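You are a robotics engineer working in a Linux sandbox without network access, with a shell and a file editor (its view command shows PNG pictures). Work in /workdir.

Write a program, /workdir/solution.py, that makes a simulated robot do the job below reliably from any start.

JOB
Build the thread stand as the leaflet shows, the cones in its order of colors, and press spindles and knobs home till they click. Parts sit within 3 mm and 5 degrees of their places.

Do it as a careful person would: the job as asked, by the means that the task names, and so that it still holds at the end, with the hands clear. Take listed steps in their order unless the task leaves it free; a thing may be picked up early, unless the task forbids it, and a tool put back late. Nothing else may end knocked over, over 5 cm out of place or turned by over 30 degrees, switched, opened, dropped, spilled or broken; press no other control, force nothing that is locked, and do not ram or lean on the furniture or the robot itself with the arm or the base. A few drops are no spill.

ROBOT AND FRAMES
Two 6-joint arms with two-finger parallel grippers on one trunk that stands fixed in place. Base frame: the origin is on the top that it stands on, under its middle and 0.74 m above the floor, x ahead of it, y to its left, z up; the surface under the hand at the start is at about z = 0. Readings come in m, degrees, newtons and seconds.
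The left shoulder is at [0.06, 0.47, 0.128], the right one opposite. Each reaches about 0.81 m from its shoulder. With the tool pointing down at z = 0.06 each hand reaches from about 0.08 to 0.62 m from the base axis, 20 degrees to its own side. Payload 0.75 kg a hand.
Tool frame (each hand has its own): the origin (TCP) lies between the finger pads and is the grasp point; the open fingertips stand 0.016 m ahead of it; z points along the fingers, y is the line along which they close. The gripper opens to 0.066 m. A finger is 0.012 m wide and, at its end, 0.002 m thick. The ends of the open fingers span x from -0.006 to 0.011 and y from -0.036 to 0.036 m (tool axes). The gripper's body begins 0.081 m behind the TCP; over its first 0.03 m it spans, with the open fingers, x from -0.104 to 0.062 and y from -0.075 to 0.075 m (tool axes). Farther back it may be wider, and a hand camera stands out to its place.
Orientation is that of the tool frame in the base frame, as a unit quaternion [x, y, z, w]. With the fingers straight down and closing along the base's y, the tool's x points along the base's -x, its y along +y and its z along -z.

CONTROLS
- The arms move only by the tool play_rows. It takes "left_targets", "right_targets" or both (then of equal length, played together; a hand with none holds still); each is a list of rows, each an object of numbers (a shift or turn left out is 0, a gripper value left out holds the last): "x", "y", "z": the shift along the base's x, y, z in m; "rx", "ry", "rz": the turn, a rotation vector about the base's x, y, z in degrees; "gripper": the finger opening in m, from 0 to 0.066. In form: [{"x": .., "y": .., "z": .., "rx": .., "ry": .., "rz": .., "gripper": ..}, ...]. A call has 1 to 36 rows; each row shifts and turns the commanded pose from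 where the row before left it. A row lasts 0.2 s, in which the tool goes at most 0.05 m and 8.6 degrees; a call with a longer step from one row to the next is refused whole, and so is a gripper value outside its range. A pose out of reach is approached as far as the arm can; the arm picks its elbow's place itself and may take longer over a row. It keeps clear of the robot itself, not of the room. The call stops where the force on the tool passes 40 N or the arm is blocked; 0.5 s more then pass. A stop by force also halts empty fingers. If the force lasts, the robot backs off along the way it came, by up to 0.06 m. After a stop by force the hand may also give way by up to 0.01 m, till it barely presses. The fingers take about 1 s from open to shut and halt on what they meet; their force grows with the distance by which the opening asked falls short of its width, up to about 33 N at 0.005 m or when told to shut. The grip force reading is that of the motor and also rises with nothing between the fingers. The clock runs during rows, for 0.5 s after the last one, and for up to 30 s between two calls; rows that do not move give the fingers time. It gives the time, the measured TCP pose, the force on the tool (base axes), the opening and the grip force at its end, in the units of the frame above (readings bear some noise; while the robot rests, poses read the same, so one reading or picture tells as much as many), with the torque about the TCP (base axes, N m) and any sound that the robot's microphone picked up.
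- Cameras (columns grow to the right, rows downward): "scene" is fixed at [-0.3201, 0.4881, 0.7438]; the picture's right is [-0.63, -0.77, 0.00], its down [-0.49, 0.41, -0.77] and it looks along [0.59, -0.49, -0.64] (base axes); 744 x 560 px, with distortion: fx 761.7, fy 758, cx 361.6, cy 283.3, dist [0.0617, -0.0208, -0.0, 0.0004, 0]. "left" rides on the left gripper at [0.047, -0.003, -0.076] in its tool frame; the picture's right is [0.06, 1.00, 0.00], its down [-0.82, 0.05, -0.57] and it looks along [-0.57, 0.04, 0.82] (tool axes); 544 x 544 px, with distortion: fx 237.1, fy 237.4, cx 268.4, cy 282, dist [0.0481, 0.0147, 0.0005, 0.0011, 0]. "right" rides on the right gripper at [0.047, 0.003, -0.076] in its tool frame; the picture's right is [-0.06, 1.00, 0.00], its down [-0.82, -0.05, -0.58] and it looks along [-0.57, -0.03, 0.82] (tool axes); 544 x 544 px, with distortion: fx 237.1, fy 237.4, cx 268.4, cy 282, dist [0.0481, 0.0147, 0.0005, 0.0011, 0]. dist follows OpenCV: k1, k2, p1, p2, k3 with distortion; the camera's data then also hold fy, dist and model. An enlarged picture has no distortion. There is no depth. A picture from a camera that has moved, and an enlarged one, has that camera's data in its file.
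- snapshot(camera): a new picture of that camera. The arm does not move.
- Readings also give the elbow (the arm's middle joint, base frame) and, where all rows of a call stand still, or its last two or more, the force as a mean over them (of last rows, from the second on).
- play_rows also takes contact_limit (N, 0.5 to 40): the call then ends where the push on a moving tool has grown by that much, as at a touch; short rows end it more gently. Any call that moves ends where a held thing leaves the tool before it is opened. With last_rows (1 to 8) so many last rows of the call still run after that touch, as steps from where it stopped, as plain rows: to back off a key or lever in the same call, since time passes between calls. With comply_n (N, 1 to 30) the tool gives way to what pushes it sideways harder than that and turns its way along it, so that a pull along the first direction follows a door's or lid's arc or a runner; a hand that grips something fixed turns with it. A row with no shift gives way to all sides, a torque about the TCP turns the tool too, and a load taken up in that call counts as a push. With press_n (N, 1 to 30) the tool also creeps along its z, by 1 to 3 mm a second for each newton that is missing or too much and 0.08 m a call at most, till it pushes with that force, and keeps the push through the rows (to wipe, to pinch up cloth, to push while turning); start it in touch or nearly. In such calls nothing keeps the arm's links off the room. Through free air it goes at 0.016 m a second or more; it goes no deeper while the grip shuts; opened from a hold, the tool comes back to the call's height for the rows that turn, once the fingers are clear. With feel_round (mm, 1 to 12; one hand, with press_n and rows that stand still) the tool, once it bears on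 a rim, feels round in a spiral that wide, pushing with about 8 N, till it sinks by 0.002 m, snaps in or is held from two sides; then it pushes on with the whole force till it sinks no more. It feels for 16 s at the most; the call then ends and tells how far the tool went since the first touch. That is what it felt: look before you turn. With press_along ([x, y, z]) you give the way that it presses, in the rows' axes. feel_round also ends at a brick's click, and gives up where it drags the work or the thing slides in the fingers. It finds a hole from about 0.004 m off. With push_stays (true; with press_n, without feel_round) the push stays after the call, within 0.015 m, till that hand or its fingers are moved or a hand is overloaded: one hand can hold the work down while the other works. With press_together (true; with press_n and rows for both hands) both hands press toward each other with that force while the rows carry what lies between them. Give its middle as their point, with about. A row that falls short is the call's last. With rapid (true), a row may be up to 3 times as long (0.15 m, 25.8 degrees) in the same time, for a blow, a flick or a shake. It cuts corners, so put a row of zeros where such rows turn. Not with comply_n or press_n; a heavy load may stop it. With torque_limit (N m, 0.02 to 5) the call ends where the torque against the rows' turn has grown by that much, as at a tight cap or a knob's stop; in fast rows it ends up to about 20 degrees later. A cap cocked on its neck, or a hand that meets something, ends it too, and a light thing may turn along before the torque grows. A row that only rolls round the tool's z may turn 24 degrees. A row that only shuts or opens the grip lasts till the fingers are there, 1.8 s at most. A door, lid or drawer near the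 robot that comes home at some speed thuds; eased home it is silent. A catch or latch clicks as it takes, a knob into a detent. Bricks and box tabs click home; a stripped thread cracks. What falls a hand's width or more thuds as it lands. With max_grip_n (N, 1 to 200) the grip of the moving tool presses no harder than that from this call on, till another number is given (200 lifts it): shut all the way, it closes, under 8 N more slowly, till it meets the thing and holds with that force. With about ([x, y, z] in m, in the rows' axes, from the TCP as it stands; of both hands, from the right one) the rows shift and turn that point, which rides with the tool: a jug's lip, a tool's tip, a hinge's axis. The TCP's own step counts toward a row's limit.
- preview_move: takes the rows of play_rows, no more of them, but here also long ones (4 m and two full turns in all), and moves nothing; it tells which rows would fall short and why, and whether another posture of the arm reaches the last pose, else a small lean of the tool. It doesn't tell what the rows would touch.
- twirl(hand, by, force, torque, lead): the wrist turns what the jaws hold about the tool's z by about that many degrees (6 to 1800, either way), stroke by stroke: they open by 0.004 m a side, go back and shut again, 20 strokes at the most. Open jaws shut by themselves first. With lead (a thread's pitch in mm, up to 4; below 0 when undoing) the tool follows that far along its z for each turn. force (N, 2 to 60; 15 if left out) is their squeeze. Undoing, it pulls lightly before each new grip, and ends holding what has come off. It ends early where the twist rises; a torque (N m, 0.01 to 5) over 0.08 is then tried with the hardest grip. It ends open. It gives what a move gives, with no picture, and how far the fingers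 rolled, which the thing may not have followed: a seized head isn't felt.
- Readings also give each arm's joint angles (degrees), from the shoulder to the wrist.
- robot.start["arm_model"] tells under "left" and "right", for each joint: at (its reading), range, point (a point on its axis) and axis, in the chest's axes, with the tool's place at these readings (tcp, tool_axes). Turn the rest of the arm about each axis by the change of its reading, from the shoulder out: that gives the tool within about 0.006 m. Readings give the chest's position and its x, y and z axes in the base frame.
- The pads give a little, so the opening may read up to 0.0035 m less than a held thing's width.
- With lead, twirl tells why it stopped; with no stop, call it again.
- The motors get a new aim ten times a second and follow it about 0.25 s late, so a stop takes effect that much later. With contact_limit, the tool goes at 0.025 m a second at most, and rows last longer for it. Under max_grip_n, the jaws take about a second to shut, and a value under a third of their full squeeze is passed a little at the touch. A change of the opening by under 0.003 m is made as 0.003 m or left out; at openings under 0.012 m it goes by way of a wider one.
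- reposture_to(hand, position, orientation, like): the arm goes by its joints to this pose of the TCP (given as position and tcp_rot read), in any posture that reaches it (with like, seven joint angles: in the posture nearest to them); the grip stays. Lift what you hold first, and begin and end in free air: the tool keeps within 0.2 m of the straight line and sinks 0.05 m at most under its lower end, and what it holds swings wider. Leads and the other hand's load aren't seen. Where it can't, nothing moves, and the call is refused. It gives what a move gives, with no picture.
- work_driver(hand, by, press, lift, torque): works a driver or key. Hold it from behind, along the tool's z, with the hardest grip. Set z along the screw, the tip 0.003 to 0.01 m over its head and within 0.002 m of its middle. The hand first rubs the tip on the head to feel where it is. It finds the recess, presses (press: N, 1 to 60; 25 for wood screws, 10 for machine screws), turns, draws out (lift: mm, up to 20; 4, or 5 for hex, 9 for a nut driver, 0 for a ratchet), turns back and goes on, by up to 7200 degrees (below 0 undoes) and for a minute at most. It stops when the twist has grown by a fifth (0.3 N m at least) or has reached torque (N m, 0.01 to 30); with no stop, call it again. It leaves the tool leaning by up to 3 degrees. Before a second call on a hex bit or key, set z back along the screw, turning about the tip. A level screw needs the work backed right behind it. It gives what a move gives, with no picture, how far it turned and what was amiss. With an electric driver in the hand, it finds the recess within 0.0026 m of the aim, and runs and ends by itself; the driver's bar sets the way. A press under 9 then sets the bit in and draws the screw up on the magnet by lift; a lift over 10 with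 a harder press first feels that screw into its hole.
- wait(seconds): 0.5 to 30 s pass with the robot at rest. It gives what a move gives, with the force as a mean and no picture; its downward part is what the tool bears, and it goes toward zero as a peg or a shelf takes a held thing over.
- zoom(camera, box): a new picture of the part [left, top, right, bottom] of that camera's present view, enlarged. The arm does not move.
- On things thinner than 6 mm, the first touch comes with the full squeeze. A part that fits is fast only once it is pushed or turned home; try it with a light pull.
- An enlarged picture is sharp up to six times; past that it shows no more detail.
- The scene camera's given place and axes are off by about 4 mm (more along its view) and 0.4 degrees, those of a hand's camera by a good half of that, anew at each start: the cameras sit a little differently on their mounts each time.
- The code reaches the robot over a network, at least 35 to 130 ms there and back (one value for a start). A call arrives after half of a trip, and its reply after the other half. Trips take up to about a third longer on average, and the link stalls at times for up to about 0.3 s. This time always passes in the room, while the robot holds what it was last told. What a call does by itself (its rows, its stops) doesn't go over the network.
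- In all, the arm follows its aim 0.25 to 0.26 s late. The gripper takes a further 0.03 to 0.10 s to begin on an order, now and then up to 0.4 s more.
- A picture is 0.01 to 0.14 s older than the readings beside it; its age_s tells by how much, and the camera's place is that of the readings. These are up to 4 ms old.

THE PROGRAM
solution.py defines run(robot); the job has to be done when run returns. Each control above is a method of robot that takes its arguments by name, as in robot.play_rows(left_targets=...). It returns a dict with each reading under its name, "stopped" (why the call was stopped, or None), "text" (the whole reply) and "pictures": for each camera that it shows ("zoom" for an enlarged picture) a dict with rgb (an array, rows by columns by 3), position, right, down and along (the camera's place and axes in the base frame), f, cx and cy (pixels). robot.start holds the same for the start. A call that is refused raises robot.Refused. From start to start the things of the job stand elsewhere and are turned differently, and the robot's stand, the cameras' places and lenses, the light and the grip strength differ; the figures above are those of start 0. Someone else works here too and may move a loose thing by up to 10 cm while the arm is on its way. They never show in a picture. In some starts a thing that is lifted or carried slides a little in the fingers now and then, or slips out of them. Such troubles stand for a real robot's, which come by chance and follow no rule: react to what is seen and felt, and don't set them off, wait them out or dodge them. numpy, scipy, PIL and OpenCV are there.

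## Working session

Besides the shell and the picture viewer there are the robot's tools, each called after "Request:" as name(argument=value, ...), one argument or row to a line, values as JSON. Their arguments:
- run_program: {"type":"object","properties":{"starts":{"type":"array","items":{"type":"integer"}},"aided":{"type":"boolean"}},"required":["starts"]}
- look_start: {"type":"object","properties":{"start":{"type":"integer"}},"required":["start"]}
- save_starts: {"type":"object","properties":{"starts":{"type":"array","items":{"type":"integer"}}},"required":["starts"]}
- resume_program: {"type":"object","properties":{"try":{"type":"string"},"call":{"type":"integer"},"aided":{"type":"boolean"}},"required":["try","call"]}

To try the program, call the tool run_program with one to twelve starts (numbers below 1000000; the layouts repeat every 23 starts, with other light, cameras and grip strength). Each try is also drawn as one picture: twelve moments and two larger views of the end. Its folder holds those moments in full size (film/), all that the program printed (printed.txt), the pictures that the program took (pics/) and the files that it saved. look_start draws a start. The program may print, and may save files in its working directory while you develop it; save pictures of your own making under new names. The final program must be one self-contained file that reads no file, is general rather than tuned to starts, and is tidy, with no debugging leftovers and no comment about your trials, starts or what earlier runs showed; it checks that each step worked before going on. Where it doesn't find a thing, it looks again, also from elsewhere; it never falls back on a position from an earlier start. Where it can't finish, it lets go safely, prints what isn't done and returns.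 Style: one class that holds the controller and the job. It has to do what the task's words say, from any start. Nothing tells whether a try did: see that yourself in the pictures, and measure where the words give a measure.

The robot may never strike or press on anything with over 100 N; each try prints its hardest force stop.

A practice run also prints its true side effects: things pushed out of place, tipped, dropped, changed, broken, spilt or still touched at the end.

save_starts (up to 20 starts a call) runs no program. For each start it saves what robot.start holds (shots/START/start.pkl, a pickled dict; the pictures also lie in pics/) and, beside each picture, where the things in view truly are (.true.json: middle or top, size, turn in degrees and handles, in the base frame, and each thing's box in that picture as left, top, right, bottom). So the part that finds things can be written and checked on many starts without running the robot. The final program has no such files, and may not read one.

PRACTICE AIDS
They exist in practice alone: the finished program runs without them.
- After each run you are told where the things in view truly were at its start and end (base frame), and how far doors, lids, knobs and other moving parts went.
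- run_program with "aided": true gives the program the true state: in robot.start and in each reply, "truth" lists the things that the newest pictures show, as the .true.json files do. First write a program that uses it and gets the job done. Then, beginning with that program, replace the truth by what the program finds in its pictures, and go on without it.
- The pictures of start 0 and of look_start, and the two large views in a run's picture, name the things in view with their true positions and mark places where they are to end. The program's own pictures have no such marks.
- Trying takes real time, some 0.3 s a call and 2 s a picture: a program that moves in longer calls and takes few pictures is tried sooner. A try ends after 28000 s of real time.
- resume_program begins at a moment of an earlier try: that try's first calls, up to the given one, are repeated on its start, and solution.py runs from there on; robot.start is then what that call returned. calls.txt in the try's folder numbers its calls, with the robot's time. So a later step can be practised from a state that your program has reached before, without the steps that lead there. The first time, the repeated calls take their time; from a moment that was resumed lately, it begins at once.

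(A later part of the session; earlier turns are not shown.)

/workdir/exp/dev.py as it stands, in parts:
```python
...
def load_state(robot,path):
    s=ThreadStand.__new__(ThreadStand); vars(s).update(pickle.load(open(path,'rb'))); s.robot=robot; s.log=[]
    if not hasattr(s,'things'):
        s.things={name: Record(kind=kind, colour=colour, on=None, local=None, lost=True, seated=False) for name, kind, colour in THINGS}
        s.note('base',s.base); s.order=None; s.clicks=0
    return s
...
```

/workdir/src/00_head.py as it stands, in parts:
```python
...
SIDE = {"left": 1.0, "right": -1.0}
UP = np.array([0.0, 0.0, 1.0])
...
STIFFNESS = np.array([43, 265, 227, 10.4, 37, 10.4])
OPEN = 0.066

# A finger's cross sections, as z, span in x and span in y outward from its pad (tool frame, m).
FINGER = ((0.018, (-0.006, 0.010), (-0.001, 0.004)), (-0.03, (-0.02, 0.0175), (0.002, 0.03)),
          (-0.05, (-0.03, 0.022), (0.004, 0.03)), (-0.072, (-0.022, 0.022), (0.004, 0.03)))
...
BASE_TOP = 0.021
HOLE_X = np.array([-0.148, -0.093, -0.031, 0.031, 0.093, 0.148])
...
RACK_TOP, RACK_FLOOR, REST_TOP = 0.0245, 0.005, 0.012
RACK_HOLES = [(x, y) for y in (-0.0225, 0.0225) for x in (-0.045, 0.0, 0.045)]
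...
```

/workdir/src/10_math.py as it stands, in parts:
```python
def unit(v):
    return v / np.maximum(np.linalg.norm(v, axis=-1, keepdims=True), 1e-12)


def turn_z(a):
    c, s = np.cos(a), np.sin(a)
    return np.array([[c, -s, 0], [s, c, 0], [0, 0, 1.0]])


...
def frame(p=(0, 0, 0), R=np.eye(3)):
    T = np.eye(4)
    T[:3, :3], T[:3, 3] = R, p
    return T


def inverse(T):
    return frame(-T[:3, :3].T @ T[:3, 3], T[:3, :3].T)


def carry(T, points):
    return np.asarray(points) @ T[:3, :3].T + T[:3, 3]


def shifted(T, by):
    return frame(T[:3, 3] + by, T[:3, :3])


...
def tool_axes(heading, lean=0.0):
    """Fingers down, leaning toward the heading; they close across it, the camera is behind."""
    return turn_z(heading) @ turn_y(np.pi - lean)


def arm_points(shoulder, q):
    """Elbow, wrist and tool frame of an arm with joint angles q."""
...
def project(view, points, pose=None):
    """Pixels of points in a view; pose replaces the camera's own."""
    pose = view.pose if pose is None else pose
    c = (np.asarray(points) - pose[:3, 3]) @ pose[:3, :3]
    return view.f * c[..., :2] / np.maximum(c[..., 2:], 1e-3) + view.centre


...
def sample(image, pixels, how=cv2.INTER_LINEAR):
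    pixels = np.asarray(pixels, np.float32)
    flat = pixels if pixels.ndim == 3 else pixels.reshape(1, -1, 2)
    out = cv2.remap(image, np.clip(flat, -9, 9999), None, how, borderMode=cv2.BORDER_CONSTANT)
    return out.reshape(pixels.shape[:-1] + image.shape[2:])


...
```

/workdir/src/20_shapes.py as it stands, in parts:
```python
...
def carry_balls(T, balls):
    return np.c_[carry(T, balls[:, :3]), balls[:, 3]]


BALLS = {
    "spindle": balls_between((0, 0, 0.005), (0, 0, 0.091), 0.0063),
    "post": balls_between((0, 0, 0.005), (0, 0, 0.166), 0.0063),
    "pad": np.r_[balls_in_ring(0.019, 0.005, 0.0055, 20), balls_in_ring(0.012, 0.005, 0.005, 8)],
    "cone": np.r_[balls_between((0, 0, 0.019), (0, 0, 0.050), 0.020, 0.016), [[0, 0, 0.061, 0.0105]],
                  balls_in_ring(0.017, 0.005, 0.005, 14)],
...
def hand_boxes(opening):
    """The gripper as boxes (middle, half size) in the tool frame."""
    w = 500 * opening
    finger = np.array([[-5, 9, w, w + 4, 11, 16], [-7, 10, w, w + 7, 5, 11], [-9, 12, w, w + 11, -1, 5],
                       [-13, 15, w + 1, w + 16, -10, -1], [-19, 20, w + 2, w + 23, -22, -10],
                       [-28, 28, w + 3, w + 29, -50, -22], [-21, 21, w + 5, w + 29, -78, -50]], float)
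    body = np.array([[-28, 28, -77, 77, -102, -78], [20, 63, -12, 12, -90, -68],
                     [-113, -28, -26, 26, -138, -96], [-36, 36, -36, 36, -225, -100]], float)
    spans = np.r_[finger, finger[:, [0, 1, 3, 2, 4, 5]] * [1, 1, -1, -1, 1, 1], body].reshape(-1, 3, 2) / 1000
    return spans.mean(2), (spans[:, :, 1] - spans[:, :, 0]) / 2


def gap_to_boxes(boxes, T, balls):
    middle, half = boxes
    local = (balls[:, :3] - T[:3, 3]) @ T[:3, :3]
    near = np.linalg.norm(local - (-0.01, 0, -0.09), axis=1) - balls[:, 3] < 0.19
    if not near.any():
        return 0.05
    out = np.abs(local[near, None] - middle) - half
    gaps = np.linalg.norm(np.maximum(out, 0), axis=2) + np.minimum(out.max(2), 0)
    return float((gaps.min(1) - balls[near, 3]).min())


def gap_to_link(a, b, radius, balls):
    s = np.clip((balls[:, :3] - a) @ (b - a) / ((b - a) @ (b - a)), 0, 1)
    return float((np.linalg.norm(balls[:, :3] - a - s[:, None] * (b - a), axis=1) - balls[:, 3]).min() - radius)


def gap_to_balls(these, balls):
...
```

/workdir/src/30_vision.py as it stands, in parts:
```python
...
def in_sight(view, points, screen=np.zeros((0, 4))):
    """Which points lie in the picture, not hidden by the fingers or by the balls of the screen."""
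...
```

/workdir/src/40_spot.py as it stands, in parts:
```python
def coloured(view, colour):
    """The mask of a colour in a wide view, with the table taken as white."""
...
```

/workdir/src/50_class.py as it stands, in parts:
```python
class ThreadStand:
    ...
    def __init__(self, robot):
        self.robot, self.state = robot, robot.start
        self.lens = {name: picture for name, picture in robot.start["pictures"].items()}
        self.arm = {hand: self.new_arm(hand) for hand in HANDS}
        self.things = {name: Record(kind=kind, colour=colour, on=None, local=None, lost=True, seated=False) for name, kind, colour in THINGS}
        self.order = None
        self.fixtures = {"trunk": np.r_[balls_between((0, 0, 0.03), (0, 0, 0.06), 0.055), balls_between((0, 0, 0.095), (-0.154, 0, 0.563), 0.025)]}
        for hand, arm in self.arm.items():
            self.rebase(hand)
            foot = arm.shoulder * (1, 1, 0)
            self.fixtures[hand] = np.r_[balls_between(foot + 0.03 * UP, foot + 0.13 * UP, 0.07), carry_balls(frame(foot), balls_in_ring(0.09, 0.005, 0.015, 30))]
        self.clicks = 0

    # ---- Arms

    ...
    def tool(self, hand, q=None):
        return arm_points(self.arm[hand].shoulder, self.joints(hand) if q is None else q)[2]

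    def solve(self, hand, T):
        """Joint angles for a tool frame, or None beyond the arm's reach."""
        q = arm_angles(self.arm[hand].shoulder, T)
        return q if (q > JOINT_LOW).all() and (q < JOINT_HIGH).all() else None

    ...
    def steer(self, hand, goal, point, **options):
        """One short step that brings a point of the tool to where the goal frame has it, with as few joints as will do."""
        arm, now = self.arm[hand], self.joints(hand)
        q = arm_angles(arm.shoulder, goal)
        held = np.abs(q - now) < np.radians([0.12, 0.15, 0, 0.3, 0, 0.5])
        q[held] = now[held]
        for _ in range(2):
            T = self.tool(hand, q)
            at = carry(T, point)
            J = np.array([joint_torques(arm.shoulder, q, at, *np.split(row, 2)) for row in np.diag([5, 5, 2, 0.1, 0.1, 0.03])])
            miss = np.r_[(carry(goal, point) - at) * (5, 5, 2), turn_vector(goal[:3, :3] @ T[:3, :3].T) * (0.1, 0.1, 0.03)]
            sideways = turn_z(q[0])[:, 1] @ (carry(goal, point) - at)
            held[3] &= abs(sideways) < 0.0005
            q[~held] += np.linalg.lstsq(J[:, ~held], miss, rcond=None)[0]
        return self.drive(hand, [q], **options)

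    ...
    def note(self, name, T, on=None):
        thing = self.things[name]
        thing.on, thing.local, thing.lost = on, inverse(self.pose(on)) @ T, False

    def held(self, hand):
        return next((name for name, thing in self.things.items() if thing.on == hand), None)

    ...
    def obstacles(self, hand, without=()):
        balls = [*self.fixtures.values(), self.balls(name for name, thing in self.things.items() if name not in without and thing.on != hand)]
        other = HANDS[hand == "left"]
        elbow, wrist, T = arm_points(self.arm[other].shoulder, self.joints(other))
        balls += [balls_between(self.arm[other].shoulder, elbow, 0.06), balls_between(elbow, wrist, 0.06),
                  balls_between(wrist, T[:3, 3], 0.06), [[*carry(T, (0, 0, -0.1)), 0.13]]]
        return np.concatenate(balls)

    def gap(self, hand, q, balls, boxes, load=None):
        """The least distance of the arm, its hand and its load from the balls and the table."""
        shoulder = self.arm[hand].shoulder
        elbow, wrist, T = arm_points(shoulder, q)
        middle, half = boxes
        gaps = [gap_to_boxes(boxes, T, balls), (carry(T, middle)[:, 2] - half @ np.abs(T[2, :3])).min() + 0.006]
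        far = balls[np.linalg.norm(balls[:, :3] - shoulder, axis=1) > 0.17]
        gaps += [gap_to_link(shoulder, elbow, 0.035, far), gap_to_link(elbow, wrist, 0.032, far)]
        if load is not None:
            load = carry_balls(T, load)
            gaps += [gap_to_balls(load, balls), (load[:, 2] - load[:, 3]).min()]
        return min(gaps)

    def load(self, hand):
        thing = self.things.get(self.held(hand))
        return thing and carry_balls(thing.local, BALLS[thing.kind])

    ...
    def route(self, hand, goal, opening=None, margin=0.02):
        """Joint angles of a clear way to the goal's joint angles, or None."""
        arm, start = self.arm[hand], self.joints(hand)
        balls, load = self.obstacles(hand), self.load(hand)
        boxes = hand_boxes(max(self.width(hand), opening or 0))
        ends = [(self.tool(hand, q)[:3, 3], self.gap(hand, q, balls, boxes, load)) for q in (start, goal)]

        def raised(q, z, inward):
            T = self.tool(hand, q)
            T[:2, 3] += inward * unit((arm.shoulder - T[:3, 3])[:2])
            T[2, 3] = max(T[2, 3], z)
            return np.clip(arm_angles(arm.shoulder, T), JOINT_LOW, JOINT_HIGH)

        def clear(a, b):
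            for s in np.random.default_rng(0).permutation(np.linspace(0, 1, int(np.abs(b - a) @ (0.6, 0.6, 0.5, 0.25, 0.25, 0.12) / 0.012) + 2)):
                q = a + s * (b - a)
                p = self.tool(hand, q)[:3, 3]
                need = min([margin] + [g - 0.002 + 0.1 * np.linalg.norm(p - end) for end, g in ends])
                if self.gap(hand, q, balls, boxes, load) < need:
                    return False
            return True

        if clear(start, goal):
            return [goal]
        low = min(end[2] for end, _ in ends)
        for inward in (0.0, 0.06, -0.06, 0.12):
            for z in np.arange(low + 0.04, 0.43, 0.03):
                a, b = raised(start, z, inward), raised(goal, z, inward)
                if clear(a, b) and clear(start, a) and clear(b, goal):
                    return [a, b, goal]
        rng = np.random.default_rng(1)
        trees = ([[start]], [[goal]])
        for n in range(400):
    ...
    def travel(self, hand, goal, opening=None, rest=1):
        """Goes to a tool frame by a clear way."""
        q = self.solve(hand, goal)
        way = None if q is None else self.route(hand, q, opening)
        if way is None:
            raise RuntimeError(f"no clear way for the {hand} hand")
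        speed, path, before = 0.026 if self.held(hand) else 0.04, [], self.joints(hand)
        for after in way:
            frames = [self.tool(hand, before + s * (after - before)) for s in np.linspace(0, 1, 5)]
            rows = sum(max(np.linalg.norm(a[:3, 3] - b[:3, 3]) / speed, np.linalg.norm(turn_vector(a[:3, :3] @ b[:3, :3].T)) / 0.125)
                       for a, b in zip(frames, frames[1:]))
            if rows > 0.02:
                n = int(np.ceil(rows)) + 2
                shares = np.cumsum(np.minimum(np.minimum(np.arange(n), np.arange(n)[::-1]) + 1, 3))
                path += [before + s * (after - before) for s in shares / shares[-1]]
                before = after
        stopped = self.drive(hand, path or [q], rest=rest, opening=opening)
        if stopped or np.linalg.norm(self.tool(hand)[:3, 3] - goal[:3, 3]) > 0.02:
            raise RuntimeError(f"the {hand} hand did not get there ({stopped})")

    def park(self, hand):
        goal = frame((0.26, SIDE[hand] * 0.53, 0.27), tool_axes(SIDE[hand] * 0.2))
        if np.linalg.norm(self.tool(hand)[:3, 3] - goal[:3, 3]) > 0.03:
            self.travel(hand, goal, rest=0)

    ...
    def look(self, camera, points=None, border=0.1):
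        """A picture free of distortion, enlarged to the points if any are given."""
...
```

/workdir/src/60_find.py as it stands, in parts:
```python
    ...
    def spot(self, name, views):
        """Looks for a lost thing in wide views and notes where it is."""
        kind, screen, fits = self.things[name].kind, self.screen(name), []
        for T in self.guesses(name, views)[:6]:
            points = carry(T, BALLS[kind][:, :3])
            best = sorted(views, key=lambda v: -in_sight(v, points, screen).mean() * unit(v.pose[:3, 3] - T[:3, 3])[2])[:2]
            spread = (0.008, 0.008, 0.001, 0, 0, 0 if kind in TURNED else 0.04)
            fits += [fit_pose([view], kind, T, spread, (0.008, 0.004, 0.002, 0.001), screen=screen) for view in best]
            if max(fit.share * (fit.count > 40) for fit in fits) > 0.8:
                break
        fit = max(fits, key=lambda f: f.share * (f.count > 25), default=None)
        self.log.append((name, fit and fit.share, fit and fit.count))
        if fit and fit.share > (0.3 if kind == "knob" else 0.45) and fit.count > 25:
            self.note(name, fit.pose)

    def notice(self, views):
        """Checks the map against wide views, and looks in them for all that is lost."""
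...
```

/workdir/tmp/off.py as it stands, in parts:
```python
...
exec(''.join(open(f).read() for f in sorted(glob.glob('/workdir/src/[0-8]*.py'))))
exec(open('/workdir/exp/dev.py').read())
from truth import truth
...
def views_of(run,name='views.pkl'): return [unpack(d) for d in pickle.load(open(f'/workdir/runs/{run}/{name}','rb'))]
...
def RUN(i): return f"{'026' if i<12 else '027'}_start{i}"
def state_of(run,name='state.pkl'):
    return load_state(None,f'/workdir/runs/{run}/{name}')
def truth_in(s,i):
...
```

```bash
cd /workdir && python3 - <<'E'
p='src/00_head.py'; t=open(p).read()
t=t.replace('''OPEN = 0.066
''','''OPEN = 0.066
TIP = np.array([0.002, 0.0, 0.016])
CRUISE = 0.09
''')
t+='''
# How each kind is held: its width, the opening to come with, how deep in the fingers, at what heights and leans (degrees).
GRIP = {
    "spindle": Record(width=0.012, gape=0.028, depth=0.008, heights=(0.08, 0.065, 0.05), leans=(0, 10, -10, 20, 30, 40, 55)),
    "post": Record(width=0.012, gape=0.028, depth=0.008, heights=(0.135, 0.11, 0.09, 0.075), leans=(0, 10, -10, 20, 30, 38, 46, 55)),
    "pad": Record(width=0.048, gape=0.064, depth=0.004, heights=(0.005,), leans=(0, 10, -10, 20)),
    "cone": Record(width=0.036, gape=0.056, depth=0.008, heights=(0.048,), leans=(0, 10, -10, 20, 30, 55)),
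    "knob": Record(width=0.018, gape=0.034, depth=0.008, heights=(0.011,), leans=(0, 10, -10, 20, 30, 50, 140)),
    "bar": Record(width=0.022, gape=0.04, depth=0.006, heights=(0.0045,), leans=(0, 10, 20, 28, 35)),
}

# Where each kind goes: its foot's height over the base's top, how far it slides on or in, and how far short of home a catch stops it.
SEAT = {
    "spindle": Record(z=-0.016, slide=0.016, catch=0.0025), "post": Record(z=-0.016, slide=0.016, catch=0.0),
    "pad": Record(z=0.0, slide=0.08, catch=0.0), "cone": Record(z=0.01, slide=0.07, catch=0.0),
    "bar": Record(z=0.135, slide=0.02, catch=0.0), "knob": Record(z=0.144, slide=0.011, catch=0.0025),
}

# Places (x, y, lean) from which the hands look over the table, each on its own side.
OUTLOOKS = ((0.08, 0.21, 0), (0.25, 0.08, 0), (0.28, 0.31, 0), (0.43, 0.31, 8), (0.39, 0.1, 12))
'''
open(p,'w').write(t)

p='src/20_shapes.py'; t=open(p).read()
t=t.replace('''def gap_to_boxes(''','''def undersides(boxes, T):
    """The height of each box's lowest corner."""
    middle, half = boxes
    return carry(T, middle)[:, 2] - half @ np.abs(T[2, :3])


def gap_to_boxes(''')
t=t.replace('''"""The gripper as boxes (middle, half size) in the tool frame."""''','''"""The gripper as boxes (middle, half size) in the tool frame; the last four are its body."""''')
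open(p,'w').write(t)

p='src/50_class.py'; t=open(p).read()
i=t.index('    def gap(self'); j=t.index('    def load(self')
t=t[:i]+'''    def gap(self, hand, q, balls, boxes, load=None, floor=0.0):
        """The least distance of the arm, its hand and its load from the balls, and of the hand's body from the floor."""
        shoulder = self.arm[hand].shoulder
        elbow, wrist, T = arm_points(shoulder, q)
        far = balls[np.linalg.norm(balls[:, :3] - shoulder, axis=1) > 0.17]
        gaps = [gap_to_boxes(boxes, T, balls), undersides(boxes, T)[-4:].min() - floor,
                gap_to_link(shoulder, elbow, 0.035, far), gap_to_link(elbow, wrist, 0.032, far)]
        if load is not None:
            gaps.append(gap_to_balls(carry_balls(T, load), balls))
        return min(gaps)

'''+t[j:]
t=t.replace('''        ends = [(self.tool(hand, q)[:3, 3], self.gap(hand, q, balls, boxes, load)) for q in (start, goal)]
''','''
        def lowest(T):
            return min(undersides(boxes, T).min(), 9 if load is None else (carry(T, load[:, :3])[:, 2] - load[:, 3]).min())

        ends = [(self.tool(hand, q)[:3, 3], self.gap(hand, q, balls, boxes, load), lowest(self.tool(hand, q))) for q in (start, goal)]
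''')
t=t.replace('''                p = self.tool(hand, q)[:3, 3]
                need = min([margin] + [g - 0.002 + 0.1 * np.linalg.norm(p - end) for end, g in ends])
                if self.gap(hand, q, balls, boxes, load) < need:
''','''                T = self.tool(hand, q)
                need = min([margin] + [gap - 0.002 + 0.1 * np.linalg.norm(T[:3, 3] - end) for end, gap, _ in ends])
                height = min([CRUISE] + [z - 0.004 + 0.7 * np.linalg.norm(T[:2, 3] - end[:2]) for end, _, z in ends])
                if lowest(T) < height or self.gap(hand, q, balls, boxes, load) < need:
''').replace('low = min(end[2] for end, _ in ends)','low = min(end[2] for end, _, _ in ends)')
t=t.replace('''        """Goes to a tool frame by a clear way."""
        q = self.solve(hand, goal)
''','''        """Goes to a tool frame by a clear way."""
        q = self.solve(hand, goal)
''')
open(p,'w').write(t)

p='src/60_find.py'; t=open(p).read()
t=t.replace('''        self.log.append((name, fit and fit.share, fit and fit.count))
        if fit and fit.share > (0.3 if kind == "knob" else 0.45) and fit.count > 25:
            self.note(name, fit.pose)
''','''        if fit and fit.share > {"knob": 0.3, "pad": 0.4, "cone": 0.5}.get(kind, 0.65) and fit.count > 25:
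            self.note(name, fit.pose)
            if name == "bar" and self.things["rest"].lost:
                self.note("rest", shifted(fit.pose, -fit.pose[2, 3] * UP))
            if name == "rack":
                self.stock_rack(views)

    def stock_rack(self, views):
        """Tells posts from spindles: a post is dull at the height of a spindle's bright top."""
        rods = [name for name, thing in self.things.items() if thing.kind in ("post", "spindle")]
        if all(self.things[name].local is None for name in rods):
            feet = carry(self.pose("rack"), [(x, y, RACK_FLOOR) for x, y in RACK_HOLES])
            tops, bright, looks = feet + 0.096 * UP, np.zeros(6), np.full(6, 0.01)
            for view in views:
                weight = in_sight(view, tops) * unit(view.pose[:3, 3] - tops)[:, 2] ** 4
                bright, looks = bright + weight * sample(coloured(view, "pale"), project(view, tops)), looks + weight
            for name, k in zip(rods, np.argsort(-bright / looks)):
                self.note(name, frame(feet[k]), "rack")
''')
t+='''
    def outlook(self, hand, goal):
        """A wide view from a tool frame, or None if the hand cannot get there."""
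        try:
            self.park(HANDS[hand == "left"])
            self.travel(hand, goal, opening=None if self.held(hand) else OPEN, rest=2)
        except RuntimeError:
            return None
        return self.look(hand)

    def missing(self):
        return [name for name, thing in self.things.items() if thing.lost and name != "rest"]

    def survey(self):
        """Looks over the whole table with both hands."""
        views = [self.outlook(hand, frame((x, SIDE[hand] * y, 0.28), tool_axes(0, np.radians(lean)))) for hand in HANDS[::-1] for x, y, lean in OUTLOOKS]
        self.notice([view for view in views if view])
        self.search()

    def search(self):
        """Looks from place after place, nearest to where it was last seen first, till nothing is lost."""
        places = [(x, y, heading) for x in (0.06, 0.17, 0.28, 0.39, 0.5) for y, heading in ((-0.42, 0.3), (-0.28, -0.5), (-0.12, 0.6), (0.0, 0.0), (0.12, -0.6), (0.28, 0.5), (0.42, -0.3))]
        while self.missing() and places:
            thing = self.missing()[0]
            if self.things[thing].local is not None:
                last = self.pose(thing)[:2, 3]
                places.sort(key=lambda place: np.linalg.norm(place[:2] - last))
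            x, y, heading = places.pop(0)
            hand = HANDS[y < 0]
            for lean in (0, 0.25, 0.5):
                R = tool_axes(heading, lean)
                T = frame((x, y, 0.26) - 0.15 * R[:, 2] * (1, 1, 0), R)
                if self.strain(hand, T) < 4 and not self.held(hand):
                    view = self.outlook(hand, T)
                    self.notice([view] if view else [])
                    break
'''
open(p,'w').write(t)
E
cat > src/70_plan.py <<'E'

    # ---- Planning grips

    def strain(self, hand, T):
        """How awkward a tool frame is for the arm; infinite out of reach."""
        q = self.solve(hand, T)
        if q is None or q[2] < np.radians(34):
            return np.inf
        q = np.degrees(q)
        return (max(58 - q[2], q[2] - 145, 0) / 13) ** 2 + (q[3] / 70) ** 2 + (q[5] / 150) ** 2 + (max(35 - q[4], q[4] - 108, 0) / 12) ** 2

    @staticmethod
    def backing(kind, hold):
        """How far the tool must go back along its fingers for them to be clear of the thing."""
        return next((d for d in np.arange(0.015, 0.14, 0.005) if gap_to_boxes(hand_boxes(0), frame((0, 0, -d)), carry_balls(hold, BALLS[kind])) > 0.008), 0.14)

    def stance(self, hand, frames, way, opening, without, floor=0.0):
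        """The cost and frame of the best of the tool frames; way(T) gives the other frames that the tool must pass."""
        balls, boxes = self.obstacles(hand, without), hand_boxes(opening)
        best = np.inf, None
        for strain, T in sorted(((self.strain(hand, T) + self.luck.random() * self.unrest, T) for T in frames), key=lambda pair: pair[0]):
            if strain >= best[0]:
                break
            passed = [T, *way(T)]
            strain = (strain + max(self.strain(hand, P) for P in passed)) / 2
            gap = 0.02
            for P in passed if strain < best[0] else ():
                gap = min(gap, self.gap(hand, self.solve(hand, P), balls, boxes, floor=floor))
                if gap < 0.003:
                    break
            cost = strain + ((0.02 - gap) / 0.009) ** 2
            if gap >= 0.003 and cost < best[0]:
                best = cost, T
        return best

    @staticmethod
    def turnings(kind):
        return [frame(R=turn_z(a)) for a in np.radians(np.arange(0, 360, 180 if kind == "bar" else 12))]

    def grasps(self, hand, name, pose):
        """The ways to take a thing that lies at the pose, one for each lean and height, the plain ones first."""
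        kind = self.things[name].kind
        grip, boxes, rest = GRIP[kind], hand_boxes(GRIP[kind].width), carry_balls(pose, BALLS[kind])
        floor = max(0.0, (rest[:, 2] - rest[:, 3]).min() - 0.005 * (kind == "bar"))
        for lean in np.radians(grip.leans):
            for height in grip.heights:
                R = tool_axes(0, lean)
                G = frame(height * UP - R @ (TIP - grip.depth * UP), R)
                foot = carry(inverse(G @ self.arm[hand].mount), (0, 0, 0))
                if unit(foot)[2] < 0.72 or gap_to_boxes([b[-4:] for b in boxes], G, BALLS[kind]) < 0.005:
                    continue
                frames = [T for T in (pose @ Z @ G for Z in self.turnings(kind)) if abs(T[2, 1]) < 0.1 and T[2, 2] < -0.55]
                frames = [shifted(T, max(0, floor + 0.001 - undersides(boxes, T)[0]) * UP) for T in frames]
                back = self.backing(kind, inverse(G))

                def way(T):
                    far = max(back, (CRUISE - T[2, 3]) / -T[2, 2] + 0.02)
                    return [T @ frame((0, 0, -d)) for d in np.linspace(0, far, 5)[1:]] + [shifted(T, 0.04 * UP)]

                cost, T = self.stance(hand, frames, way, grip.gape, (name,))
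                if T is not None:
                    yield Record(hand=hand, name=name, cost=cost + (lean / (0.3 if kind == "pad" else 0.45)) ** 2, tool=T,
                                 hold=inverse(T) @ pose, watch=way(T)[3], back=back)
                    break

    def seat(self, kind, hole):
        """Where a part belongs."""
        return self.pose("base") @ frame((0 if kind == "bar" else HOLE_X[hole], 0, SEAT[kind].z))

    @staticmethod
    def aside(kind, T):
        """The shift that takes a held part out of the camera's line of sight to what is under it."""
        return (GRIP[kind].width / 2 + 0.005) * unit(np.cross(T[:3, 1], UP)) * (kind != "bar")

    def seating(self, hand, name, hold, hole):
        """The best way to seat a part that is held so; a ring may be let go a little above its seat."""
        kind = self.things[name].kind
        seat, back, best = self.seat(kind, hole), self.backing(kind, hold), Record(cost=np.inf)
        for drop in (0, 0.008, 0.016, 0.024) if kind in ("pad", "cone") else (0,):
            rise = SEAT[kind].slide + 0.02 - drop

            def way(T):
                return [shifted(T, rise * UP + self.aside(kind, T)), shifted(T, rise / 2 * UP), T @ frame((0, 0, -back / 2)), T @ frame((0, 0, -back))]

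            if drop / 0.008 < best.cost:
                frames = [shifted(seat @ Z @ inverse(hold), drop * UP) for Z in self.turnings(kind)]
                cost, T = self.stance(hand, frames, way, GRIP[kind].width + 0.012, (name, "base"), BASE_TOP)
                if cost + drop / 0.008 < best.cost:
                    best = Record(cost=cost + drop / 0.008, tool=T, hover=way(T)[0], drop=drop)
        return best

    def setting(self, hand, name, hold, pose):
        """The best way to set a thing that is held so down on the table at the pose."""
        kind = self.things[name].kind
        back = self.backing(kind, hold)

        def way(T):
            return [shifted(T, CRUISE * UP), shifted(T, CRUISE / 2 * UP), T @ frame((0, 0, -back))]

        frames = [pose @ Z @ inverse(hold) for Z in self.turnings(kind)]
        cost, T = self.stance(hand, [T for T in frames if T[2, 2] < -0.55], way, GRIP[kind].width + 0.012, (name,))
        return Record(cost=cost, tool=T, pose=pose)

    def direct(self, name, pose, hole, grasps=None):
        """The cheapest grasp with which a part at the pose can be seated at once, or None."""
        best = None
        for grasp in sorted(grasps or (g for hand in HANDS for g in self.grasps(hand, name, pose)), key=lambda g: g.cost):
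            if best is None or grasp.cost < best.total:
                grasp.total = grasp.cost + self.seating(grasp.hand, name, grasp.hold, hole).cost
                if grasp.total < (best.total if best else np.inf):
                    best = grasp
        return best and Record(**vars(best), stop=None)

    def free_spots(self, name, hands):
        """Bare places on the table, the roomiest and nearest to those hands first."""
        spots = np.array([(x, y, 0.02) for x in np.arange(0.05, 0.46, 0.01) for y in np.arange(-0.36, 0.361, 0.01)])
        balls = np.concatenate([*self.fixtures.values(), self.balls(n for n in self.things if n != name)])
        room = np.array([(np.linalg.norm(balls[:, :3] - spot, axis=1) - balls[:, 3]).min() for spot in spots]) - GRIP[self.things[name].kind].width / 2
        far = np.max([np.abs(np.linalg.norm(spots - self.arm[hand].shoulder, axis=1) - 0.38) for hand in hands], 0)
        cost = np.where(room > 0.015, (np.maximum(far - 0.1, 0) / 0.05) ** 2 + (np.maximum(0.06 - room, 0) / 0.02) ** 2, np.inf)
        for _ in range(6):
            if np.isfinite(cost.min()):
                spot = spots[cost.argmin()]
                cost[np.linalg.norm(spots - spot, axis=1) < 0.04] = np.inf
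                yield spot * (1, 1, 0)

    def plan(self, name, hole):
        """How to take a part: for its seat, or for a stop on the table from where it can be taken better."""
        pose = self.pose(name)
        grasps = sorted((g for hand in HANDS for g in self.grasps(hand, name, pose)), key=lambda g: g.cost)
        best = self.direct(name, pose, hole, grasps) if grasps else None
        if self.things[name].kind in ("pad", "cone", "knob") and grasps and (best is None or best.total > grasps[0].cost + 4):
            hands = {grasps[0].hand, HANDS[bool(self.seat("pad", hole)[1, 3] < 0)]}
            for spot in self.free_spots(name, hands):
                then = self.direct(name, frame(spot), hole)
                for grasp in grasps[:4] if then else ():
                    stop = self.setting(grasp.hand, name, grasp.hold, frame(spot))
                    total = grasp.cost + stop.cost + then.total + 3
                    if total < (best.total if best else np.inf):
                        best = Record(**{**vars(grasp), "total": total}, stop=stop)
        return best
E
python3 - <<'E'
p='/workdir/src/50_class.py'; t=open(p).read()
t=t.replace('''        self.clicks = 0
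''','''        self.clicks = 0
        self.luck, self.unrest = np.random.default_rng(0), 0.0
''')
open(p,'w').write(t)
p='/workdir/exp/dev.py'; t=open(p).read()
t=t.replace("s.order=None; s.clicks=0","s.order=None; s.clicks=0; s.luck=np.random.default_rng(0); s.unrest=0")
open(p,'w').write(t)
E
cat > tmp/planall.py <<'E'
exec(open('/workdir/tmp/off.py').read())
import time
def desc(s,p,hole):
    if p is None: return 'NONE'
    lean=np.degrees(np.arccos(-p.hold[2,2]))
    d=s.seating(p.hand,p.name,p.hold,hole) if p.stop is None else None
    return f"{p.hand[0].upper()}{lean:.0f}{'>' if p.stop else ''}{'d%.0f'%(d.drop*1e3) if d and d.drop else ''}:{p.total:.0f}"
for i in map(int,sys.argv[1:]):
    vs=views_of(RUN(i))[:10]; s=state_of(RUN(i)); s.notice(vs); t=time.time(); tr=truth_in(s,i)
    bad=[n for n,th in s.things.items() if th.kind=='spindle' and min([np.linalg.norm((T-s.pose(n))[:2,3]) for k,T in tr if k=='spindle'])>.015]
    out=[]
    y=carry(s.pose('base'),np.c_[HOLE_X,np.zeros((6,2))])[:,1]
    inner=sorted(range(1,5),key=lambda k:y[k]); ends=sorted((0,5),key=lambda k:y[k])
    for kind,holes in (('spindle',inner),('pad',inner[::-1]),('cone',inner),('post',ends),('bar',[0]),('knob',ends[::-1])):
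        out.append('|')
        for hole in holes:
            names=[n for n,th in s.things.items() if th.kind==kind and not th.seated and not th.lost and (kind!='cone' or th.colour==s.order[hole-1])]
            if not names: continue
            plans=[p for p in (s.plan(n,hole) for n in names) if p]
            p=min(plans,key=lambda p:p.total,default=None); out.append(desc(s,p,hole)); n=p.name if p else names[0]
            s.note(n,s.seat(kind,hole),'base'); s.things[n].seated=True
    print(i,'%.0fs'%(time.time()-t),bad,' '.join(out),flush=True)
E
(python3 tmp/planall.py 0 1 2 3 4 5 6 7 8 9 10 > tmp/p1.txt 2>&1 & python3 tmp/planall.py 11 12 13 14 15 16 17 18 19 20 21 22 > tmp/p2.txt 2>&1; wait); cat tmp/p1.txt tmp/p2.txt
```

```text
0 20s [] | L30:2 L20:2 L10:0 NONE | L10:2 R0:1 R0:1 R10:1 | R0:0 R0:0 L0:0 L10:0 | L38:3 L0:0 | L20:1 | L0:2 R0:2
1 8s [] | L30:3 L20:3 L10:1 NONE | L20:2 R0:1 R0:0 R0:1 | R20:1 R0:0 L0:1 R20:2 | L38:4 L0:0 | L20:1 | L0:2 R0:2
2 12s [] | L30:2 L20:2 L20:1 NONE | R10d8:3 R0:1 R0:0 R0:1 | L0>:3 L20:1 L10:0 R30:2 | L46:6 L0:0 | R20:2 | L20:3 R0:2
3 9s [] | L30:3 L20:3 L10:1 NONE | R0:1 R0:1 R0:0 R0:1 | R20:1 R0:0 L10:0 L0:0 | R46:5 L0:0 | R10:0 | L0:3 R0:2
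4 13s [] | L30:3 L20:2 L10:1 L0:4 | R0:1 R0:1 R0:1 R10d8:2 | L30:4 R0:0 L10:0 R20:1 | R46:4 L0:0 | L20:2 | L30:4 R0:2
5 19s [] | L10:2 L20:3 L10:1 NONE | L10:1 R0:2 R0:1 R10:1 | R0:0 L0:0 L0:0 R30:3 | L20:1 L0:0 | L20:2 | L10:3 R0:2
6 30s [] | L10:3 L10:2 L10:1 L0:3 | R0>:4 R0>:4 R0:2 R0:1 | R10:0 L0:0 R30:3 L0:0 | L20:1 L0:0 | L10:0 | R0>:5 R0:2
7 21s [] | L20:2 L30:3 L20:1 NONE | L20:3 R0:2 R0:1 R0:1 | R0:0 R10:0 L10:0 L0:0 | L38:3 L0:0 | L10:0 | L30:4 R0:2
8 23s [] | L20:2 L20:2 L10:1 NONE | L10:1 R0:2 R0:1 R0:0 | L20:1 R10:0 L0:0 L0:0 | L30:2 L0:0 | R20:1 | R0>:5 R0:2
9 28s [] | L20:2 L30:3 L10:1 L0:4 | R0>:4 R0:2 R0:1 R0:1 | R0:0 R10:0 L0:0 R30:3 | L30:1 L0:0 | L0:0 | R0>:5 R30:5
10 23s [] | L30:3 L20:3 L10:1 NONE | L0:2 R0:1 R0:1 R0:1 | L30:2 R0:0 L10:0 R30:2 | L38:3 L0:0 | R28:2 | R0>:5 R0:2
11 14s [] | L20:3 L30:3 L10:1 NONE | L20:2 R0:1 R0:0 R0:0 | L30:2 R0:0 L0:0 L0:0 | L38:3 L0:0 | R20:3 | L20:3 R0:2
12 14s [] | L30:2 L20:2 L10:1 NONE | R10d8:3 R0:1 R0:0 R0:0 | L30:3 R0:0 L20:1 | L38:3 L0:0 | L10:0 | L10:5 R0:2
13 18s [] | L20:2 L30:2 L10:0 NONE | R10d8:3 R0:1 R0:1 R0:1 | L20:2 R10:0 L0:0 R30:3 | L38:3 L0:0 | L20:1 | R0>:5 R0:2
14 32s [] | L20:2 L20:3 L10:1 NONE | L20:3 R10>:4 R0:1 R0:1 | L10:0 R20:1 L0:0 L20:1 | L20:1 L0:0 | L10:1 | R0>:5 R0:2
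15 24s [] | L30:3 L30:3 L10:1 NONE | L10:1 R0:1 R0:0 R0:0 | L30:2 L20:1 L0:0 R30:3 | L38:3 L0:0 | R10:1 | L30:5 R20:4
16 27s [] | L30:2 L20:2 L10:0 NONE | R0>:4 R0>:4 R0:2 R10:1 | L10:0 L0:0 L30:2 L0:0 | L20:1 L0:0 | L20:1 | L20:3 R50:9
17 24s [] | L30:3 L30:3 L0:2 NONE | R0>:4 R0:2 R0:1 R0:1 | L20:2 L10:0 R20:1 L0:0 | L38:3 L0:0 | R20:2 | R0>:5 R0:3
18 18s ['spindle 4'] | L30:3 L20:1 L10:2 L10:1 | R0:1 R0:1 R0:1 R0:2 | R0:0 R0:0 L10:0 | L46:6 L0:0 | R0:0 | R10>:7 R10:3
19 21s [] | L20:2 L10:3 L10:1 NONE | R0>:4 R0:2 R0:1 R0:1 | L10:0 L0:0 R20:1 L10:0 | L20:1 L0:0 | L0:0 | R0>:5
20 21s [] | L20:2 L10:2 L10:1 L0:4 | R0>:4 R0:1 R0:0 R0:2 | L10:1 R0:0 L0:0 L10:0 | L30:1 L0:0 | R10:0 | R0>:5 R0:2
21 14s [] | L30:3 L20:2 L10:1 NONE | R10d8:3 R0:1 R0:0 R0:1 | L0>:3 R0:0 L10:0 L0:0 | L46:6 L0:0 | L20:1 | L0:2 R0:2
22 15s [] | L20:2 L30:2 L10:0 NONE | R10d8:4 R0:1 R0:1 R0:0 | L20:1 L0:0 R20:1 L0:0 | L30:1 L0:0 | L20:1 | R10>:5 R0:2
```

```bash
cd /workdir && ls -la . src exp tmp && cat build.sh && wc -l src/*
```

```text
.:
total 92
drwxr-xr-x 10 agent agent  4096 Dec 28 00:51 .
drwxr-xr-x 22 root  root   4096 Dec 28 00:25 ..
drwxr-xr-x  2 agent agent  4096 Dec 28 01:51 __pycache__
-rwxr-xr-x  1 agent agent   189 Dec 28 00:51 build.sh
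drwxr-xr-x  2 agent agent  4096 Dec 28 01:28 exp
drwxr-xr-x  2 agent agent  4096 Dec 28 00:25 pics
drwxr-xr-x 58 agent agent  4096 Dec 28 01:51 runs
drwxr-xr-x 25 agent agent  4096 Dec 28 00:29 shots
-rw-r--r--  1 agent agent 41451 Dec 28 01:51 solution.py
drwxr-xr-x  2 agent agent  4096 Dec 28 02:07 src
drwxr-xr-x  3 agent agent  4096 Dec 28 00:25 start0
drwxr-xr-x  3 agent agent  4096 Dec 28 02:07 tmp

exp:
total 68
drwxr-xr-x  2 agent agent 4096 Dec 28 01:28 .
drwxr-xr-x 10 agent agent 4096 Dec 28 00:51 ..
-rw-r--r--  1 agent agent 2257 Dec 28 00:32 core.py
-rw-r--r--  1 agent agent 2067 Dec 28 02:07 dev.py
-rw-r--r--  1 agent agent 1273 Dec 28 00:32 e1.py
-rw-r--r--  1 agent agent 1445 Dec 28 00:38 e2.py
-rw-r--r--  1 agent agent 1230 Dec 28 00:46 e3.py
-rw-r--r--  1 agent agent  914 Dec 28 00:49 e4.py
-rw-r--r--  1 agent agent 1188 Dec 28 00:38 kin.py
-rw-r--r--  1 agent agent  600 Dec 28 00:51 t1.py
-rw-r--r--  1 agent agent  852 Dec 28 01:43 t2.py
-rw-r--r--  1 agent agent 1225 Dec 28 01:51 t3.py
-rw-r--r--  1 agent agent 1920 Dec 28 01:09 t4.py
-rw-r--r--  1 agent agent 1643 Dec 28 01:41 t5.py
-rw-r--r--  1 agent agent 1001 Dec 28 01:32 t6.py
-rw-r--r--  1 agent agent 1042 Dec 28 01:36 t7.py
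-rw-r--r--  1 agent agent 1293 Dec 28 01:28 t8.py

src:
total 88
drwxr-xr-x  2 agent agent  4096 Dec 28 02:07 .
drwxr-xr-x 10 agent agent  4096 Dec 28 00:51 ..
-rw-r--r--  1 agent agent  5169 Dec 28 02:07 00_head.py
-rw-r--r--  1 agent agent  4279 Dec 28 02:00 10_math.py
-rw-r--r--  1 agent agent  4266 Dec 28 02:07 20_shapes.py
-rw-r--r--  1 agent agent  9981 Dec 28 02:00 30_vision.py
-rw-r--r--  1 agent agent  5181 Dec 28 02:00 40_spot.py
-rw-r--r--  1 agent agent 20435 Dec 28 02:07 50_class.py
-rw-r--r--  1 agent agent  6202 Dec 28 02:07 60_find.py
-rw-r--r--  1 agent agent  8113 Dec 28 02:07 70_plan.py

tmp:
total 18016
drwxr-xr-x  3 agent agent    4096 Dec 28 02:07 .
drwxr-xr-x 10 agent agent    4096 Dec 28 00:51 ..
-rw-r--r--  1 agent agent    8793 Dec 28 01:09 30_old.py
-rw-r--r--  1 agent agent 1578387 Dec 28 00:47 a.png
-rw-r--r--  1 agent agent    1071 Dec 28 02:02 a.py
-rw-r--r--  1 agent agent    1137 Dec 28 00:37 an1.py
-rw-r--r--  1 agent agent    1991 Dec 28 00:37 an2.py
-rw-r--r--  1 agent agent     907 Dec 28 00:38 an3.py
-rw-r--r--  1 agent agent    1926 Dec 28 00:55 an4.py
-rw-r--r--  1 agent agent    1645 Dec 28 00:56 an5.py
-rw-r--r--  1 agent agent 2535274 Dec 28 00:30 b.png
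-rw-r--r--  1 agent agent    3115 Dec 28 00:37 basefit.py
-rw-r--r--  1 agent agent    2606 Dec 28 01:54 dims.py
-rw-r--r--  1 agent agent    2695 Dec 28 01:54 dims2.py
-rw-r--r--  1 agent agent    2260 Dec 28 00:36 geo.py
-rw-r--r--  1 agent agent    1188 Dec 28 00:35 kin.py
-rw-r--r--  1 agent agent 3005285 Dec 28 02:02 m.png
-rw-r--r--  1 agent agent 2996492 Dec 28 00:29 m0.png
-rw-r--r--  1 agent agent 2860709 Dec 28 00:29 m1.png
-rw-r--r--  1 agent agent 2925405 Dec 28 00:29 m2.png
-rw-r--r--  1 agent agent 2433216 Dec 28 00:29 m3.png
-rw-r--r--  1 agent agent     628 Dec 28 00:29 mont.py
-rw-r--r--  1 agent agent    2627 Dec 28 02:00 off.py
-rw-r--r--  1 agent agent    1268 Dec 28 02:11 p1.txt
-rw-r--r--  1 agent agent    1404 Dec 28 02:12 p2.txt
-rw-r--r--  1 agent agent    1463 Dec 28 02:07 planall.py
-rw-r--r--  1 agent agent     785 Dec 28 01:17 plot.py
drwxr-xr-x  2 agent agent    4096 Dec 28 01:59 src_v1
-rw-r--r--  1 agent agent     334 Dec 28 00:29 truth.py
#!/bin/bash
cd /workdir
if [ -n "$1" ]; then cat $(ls src/*.py | grep -v 99_) "$@" > solution.py; else cat src/*.py > solution.py; fi
python3 -m py_compile solution.py && wc -l solution.py
   90 src/00_head.py
  124 src/10_math.py
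   89 src/20_shapes.py
  183 src/30_vision.py
   84 src/40_spot.py
  375 src/50_class.py
  106 src/60_find.py
  141 src/70_plan.py
 1192 total
```

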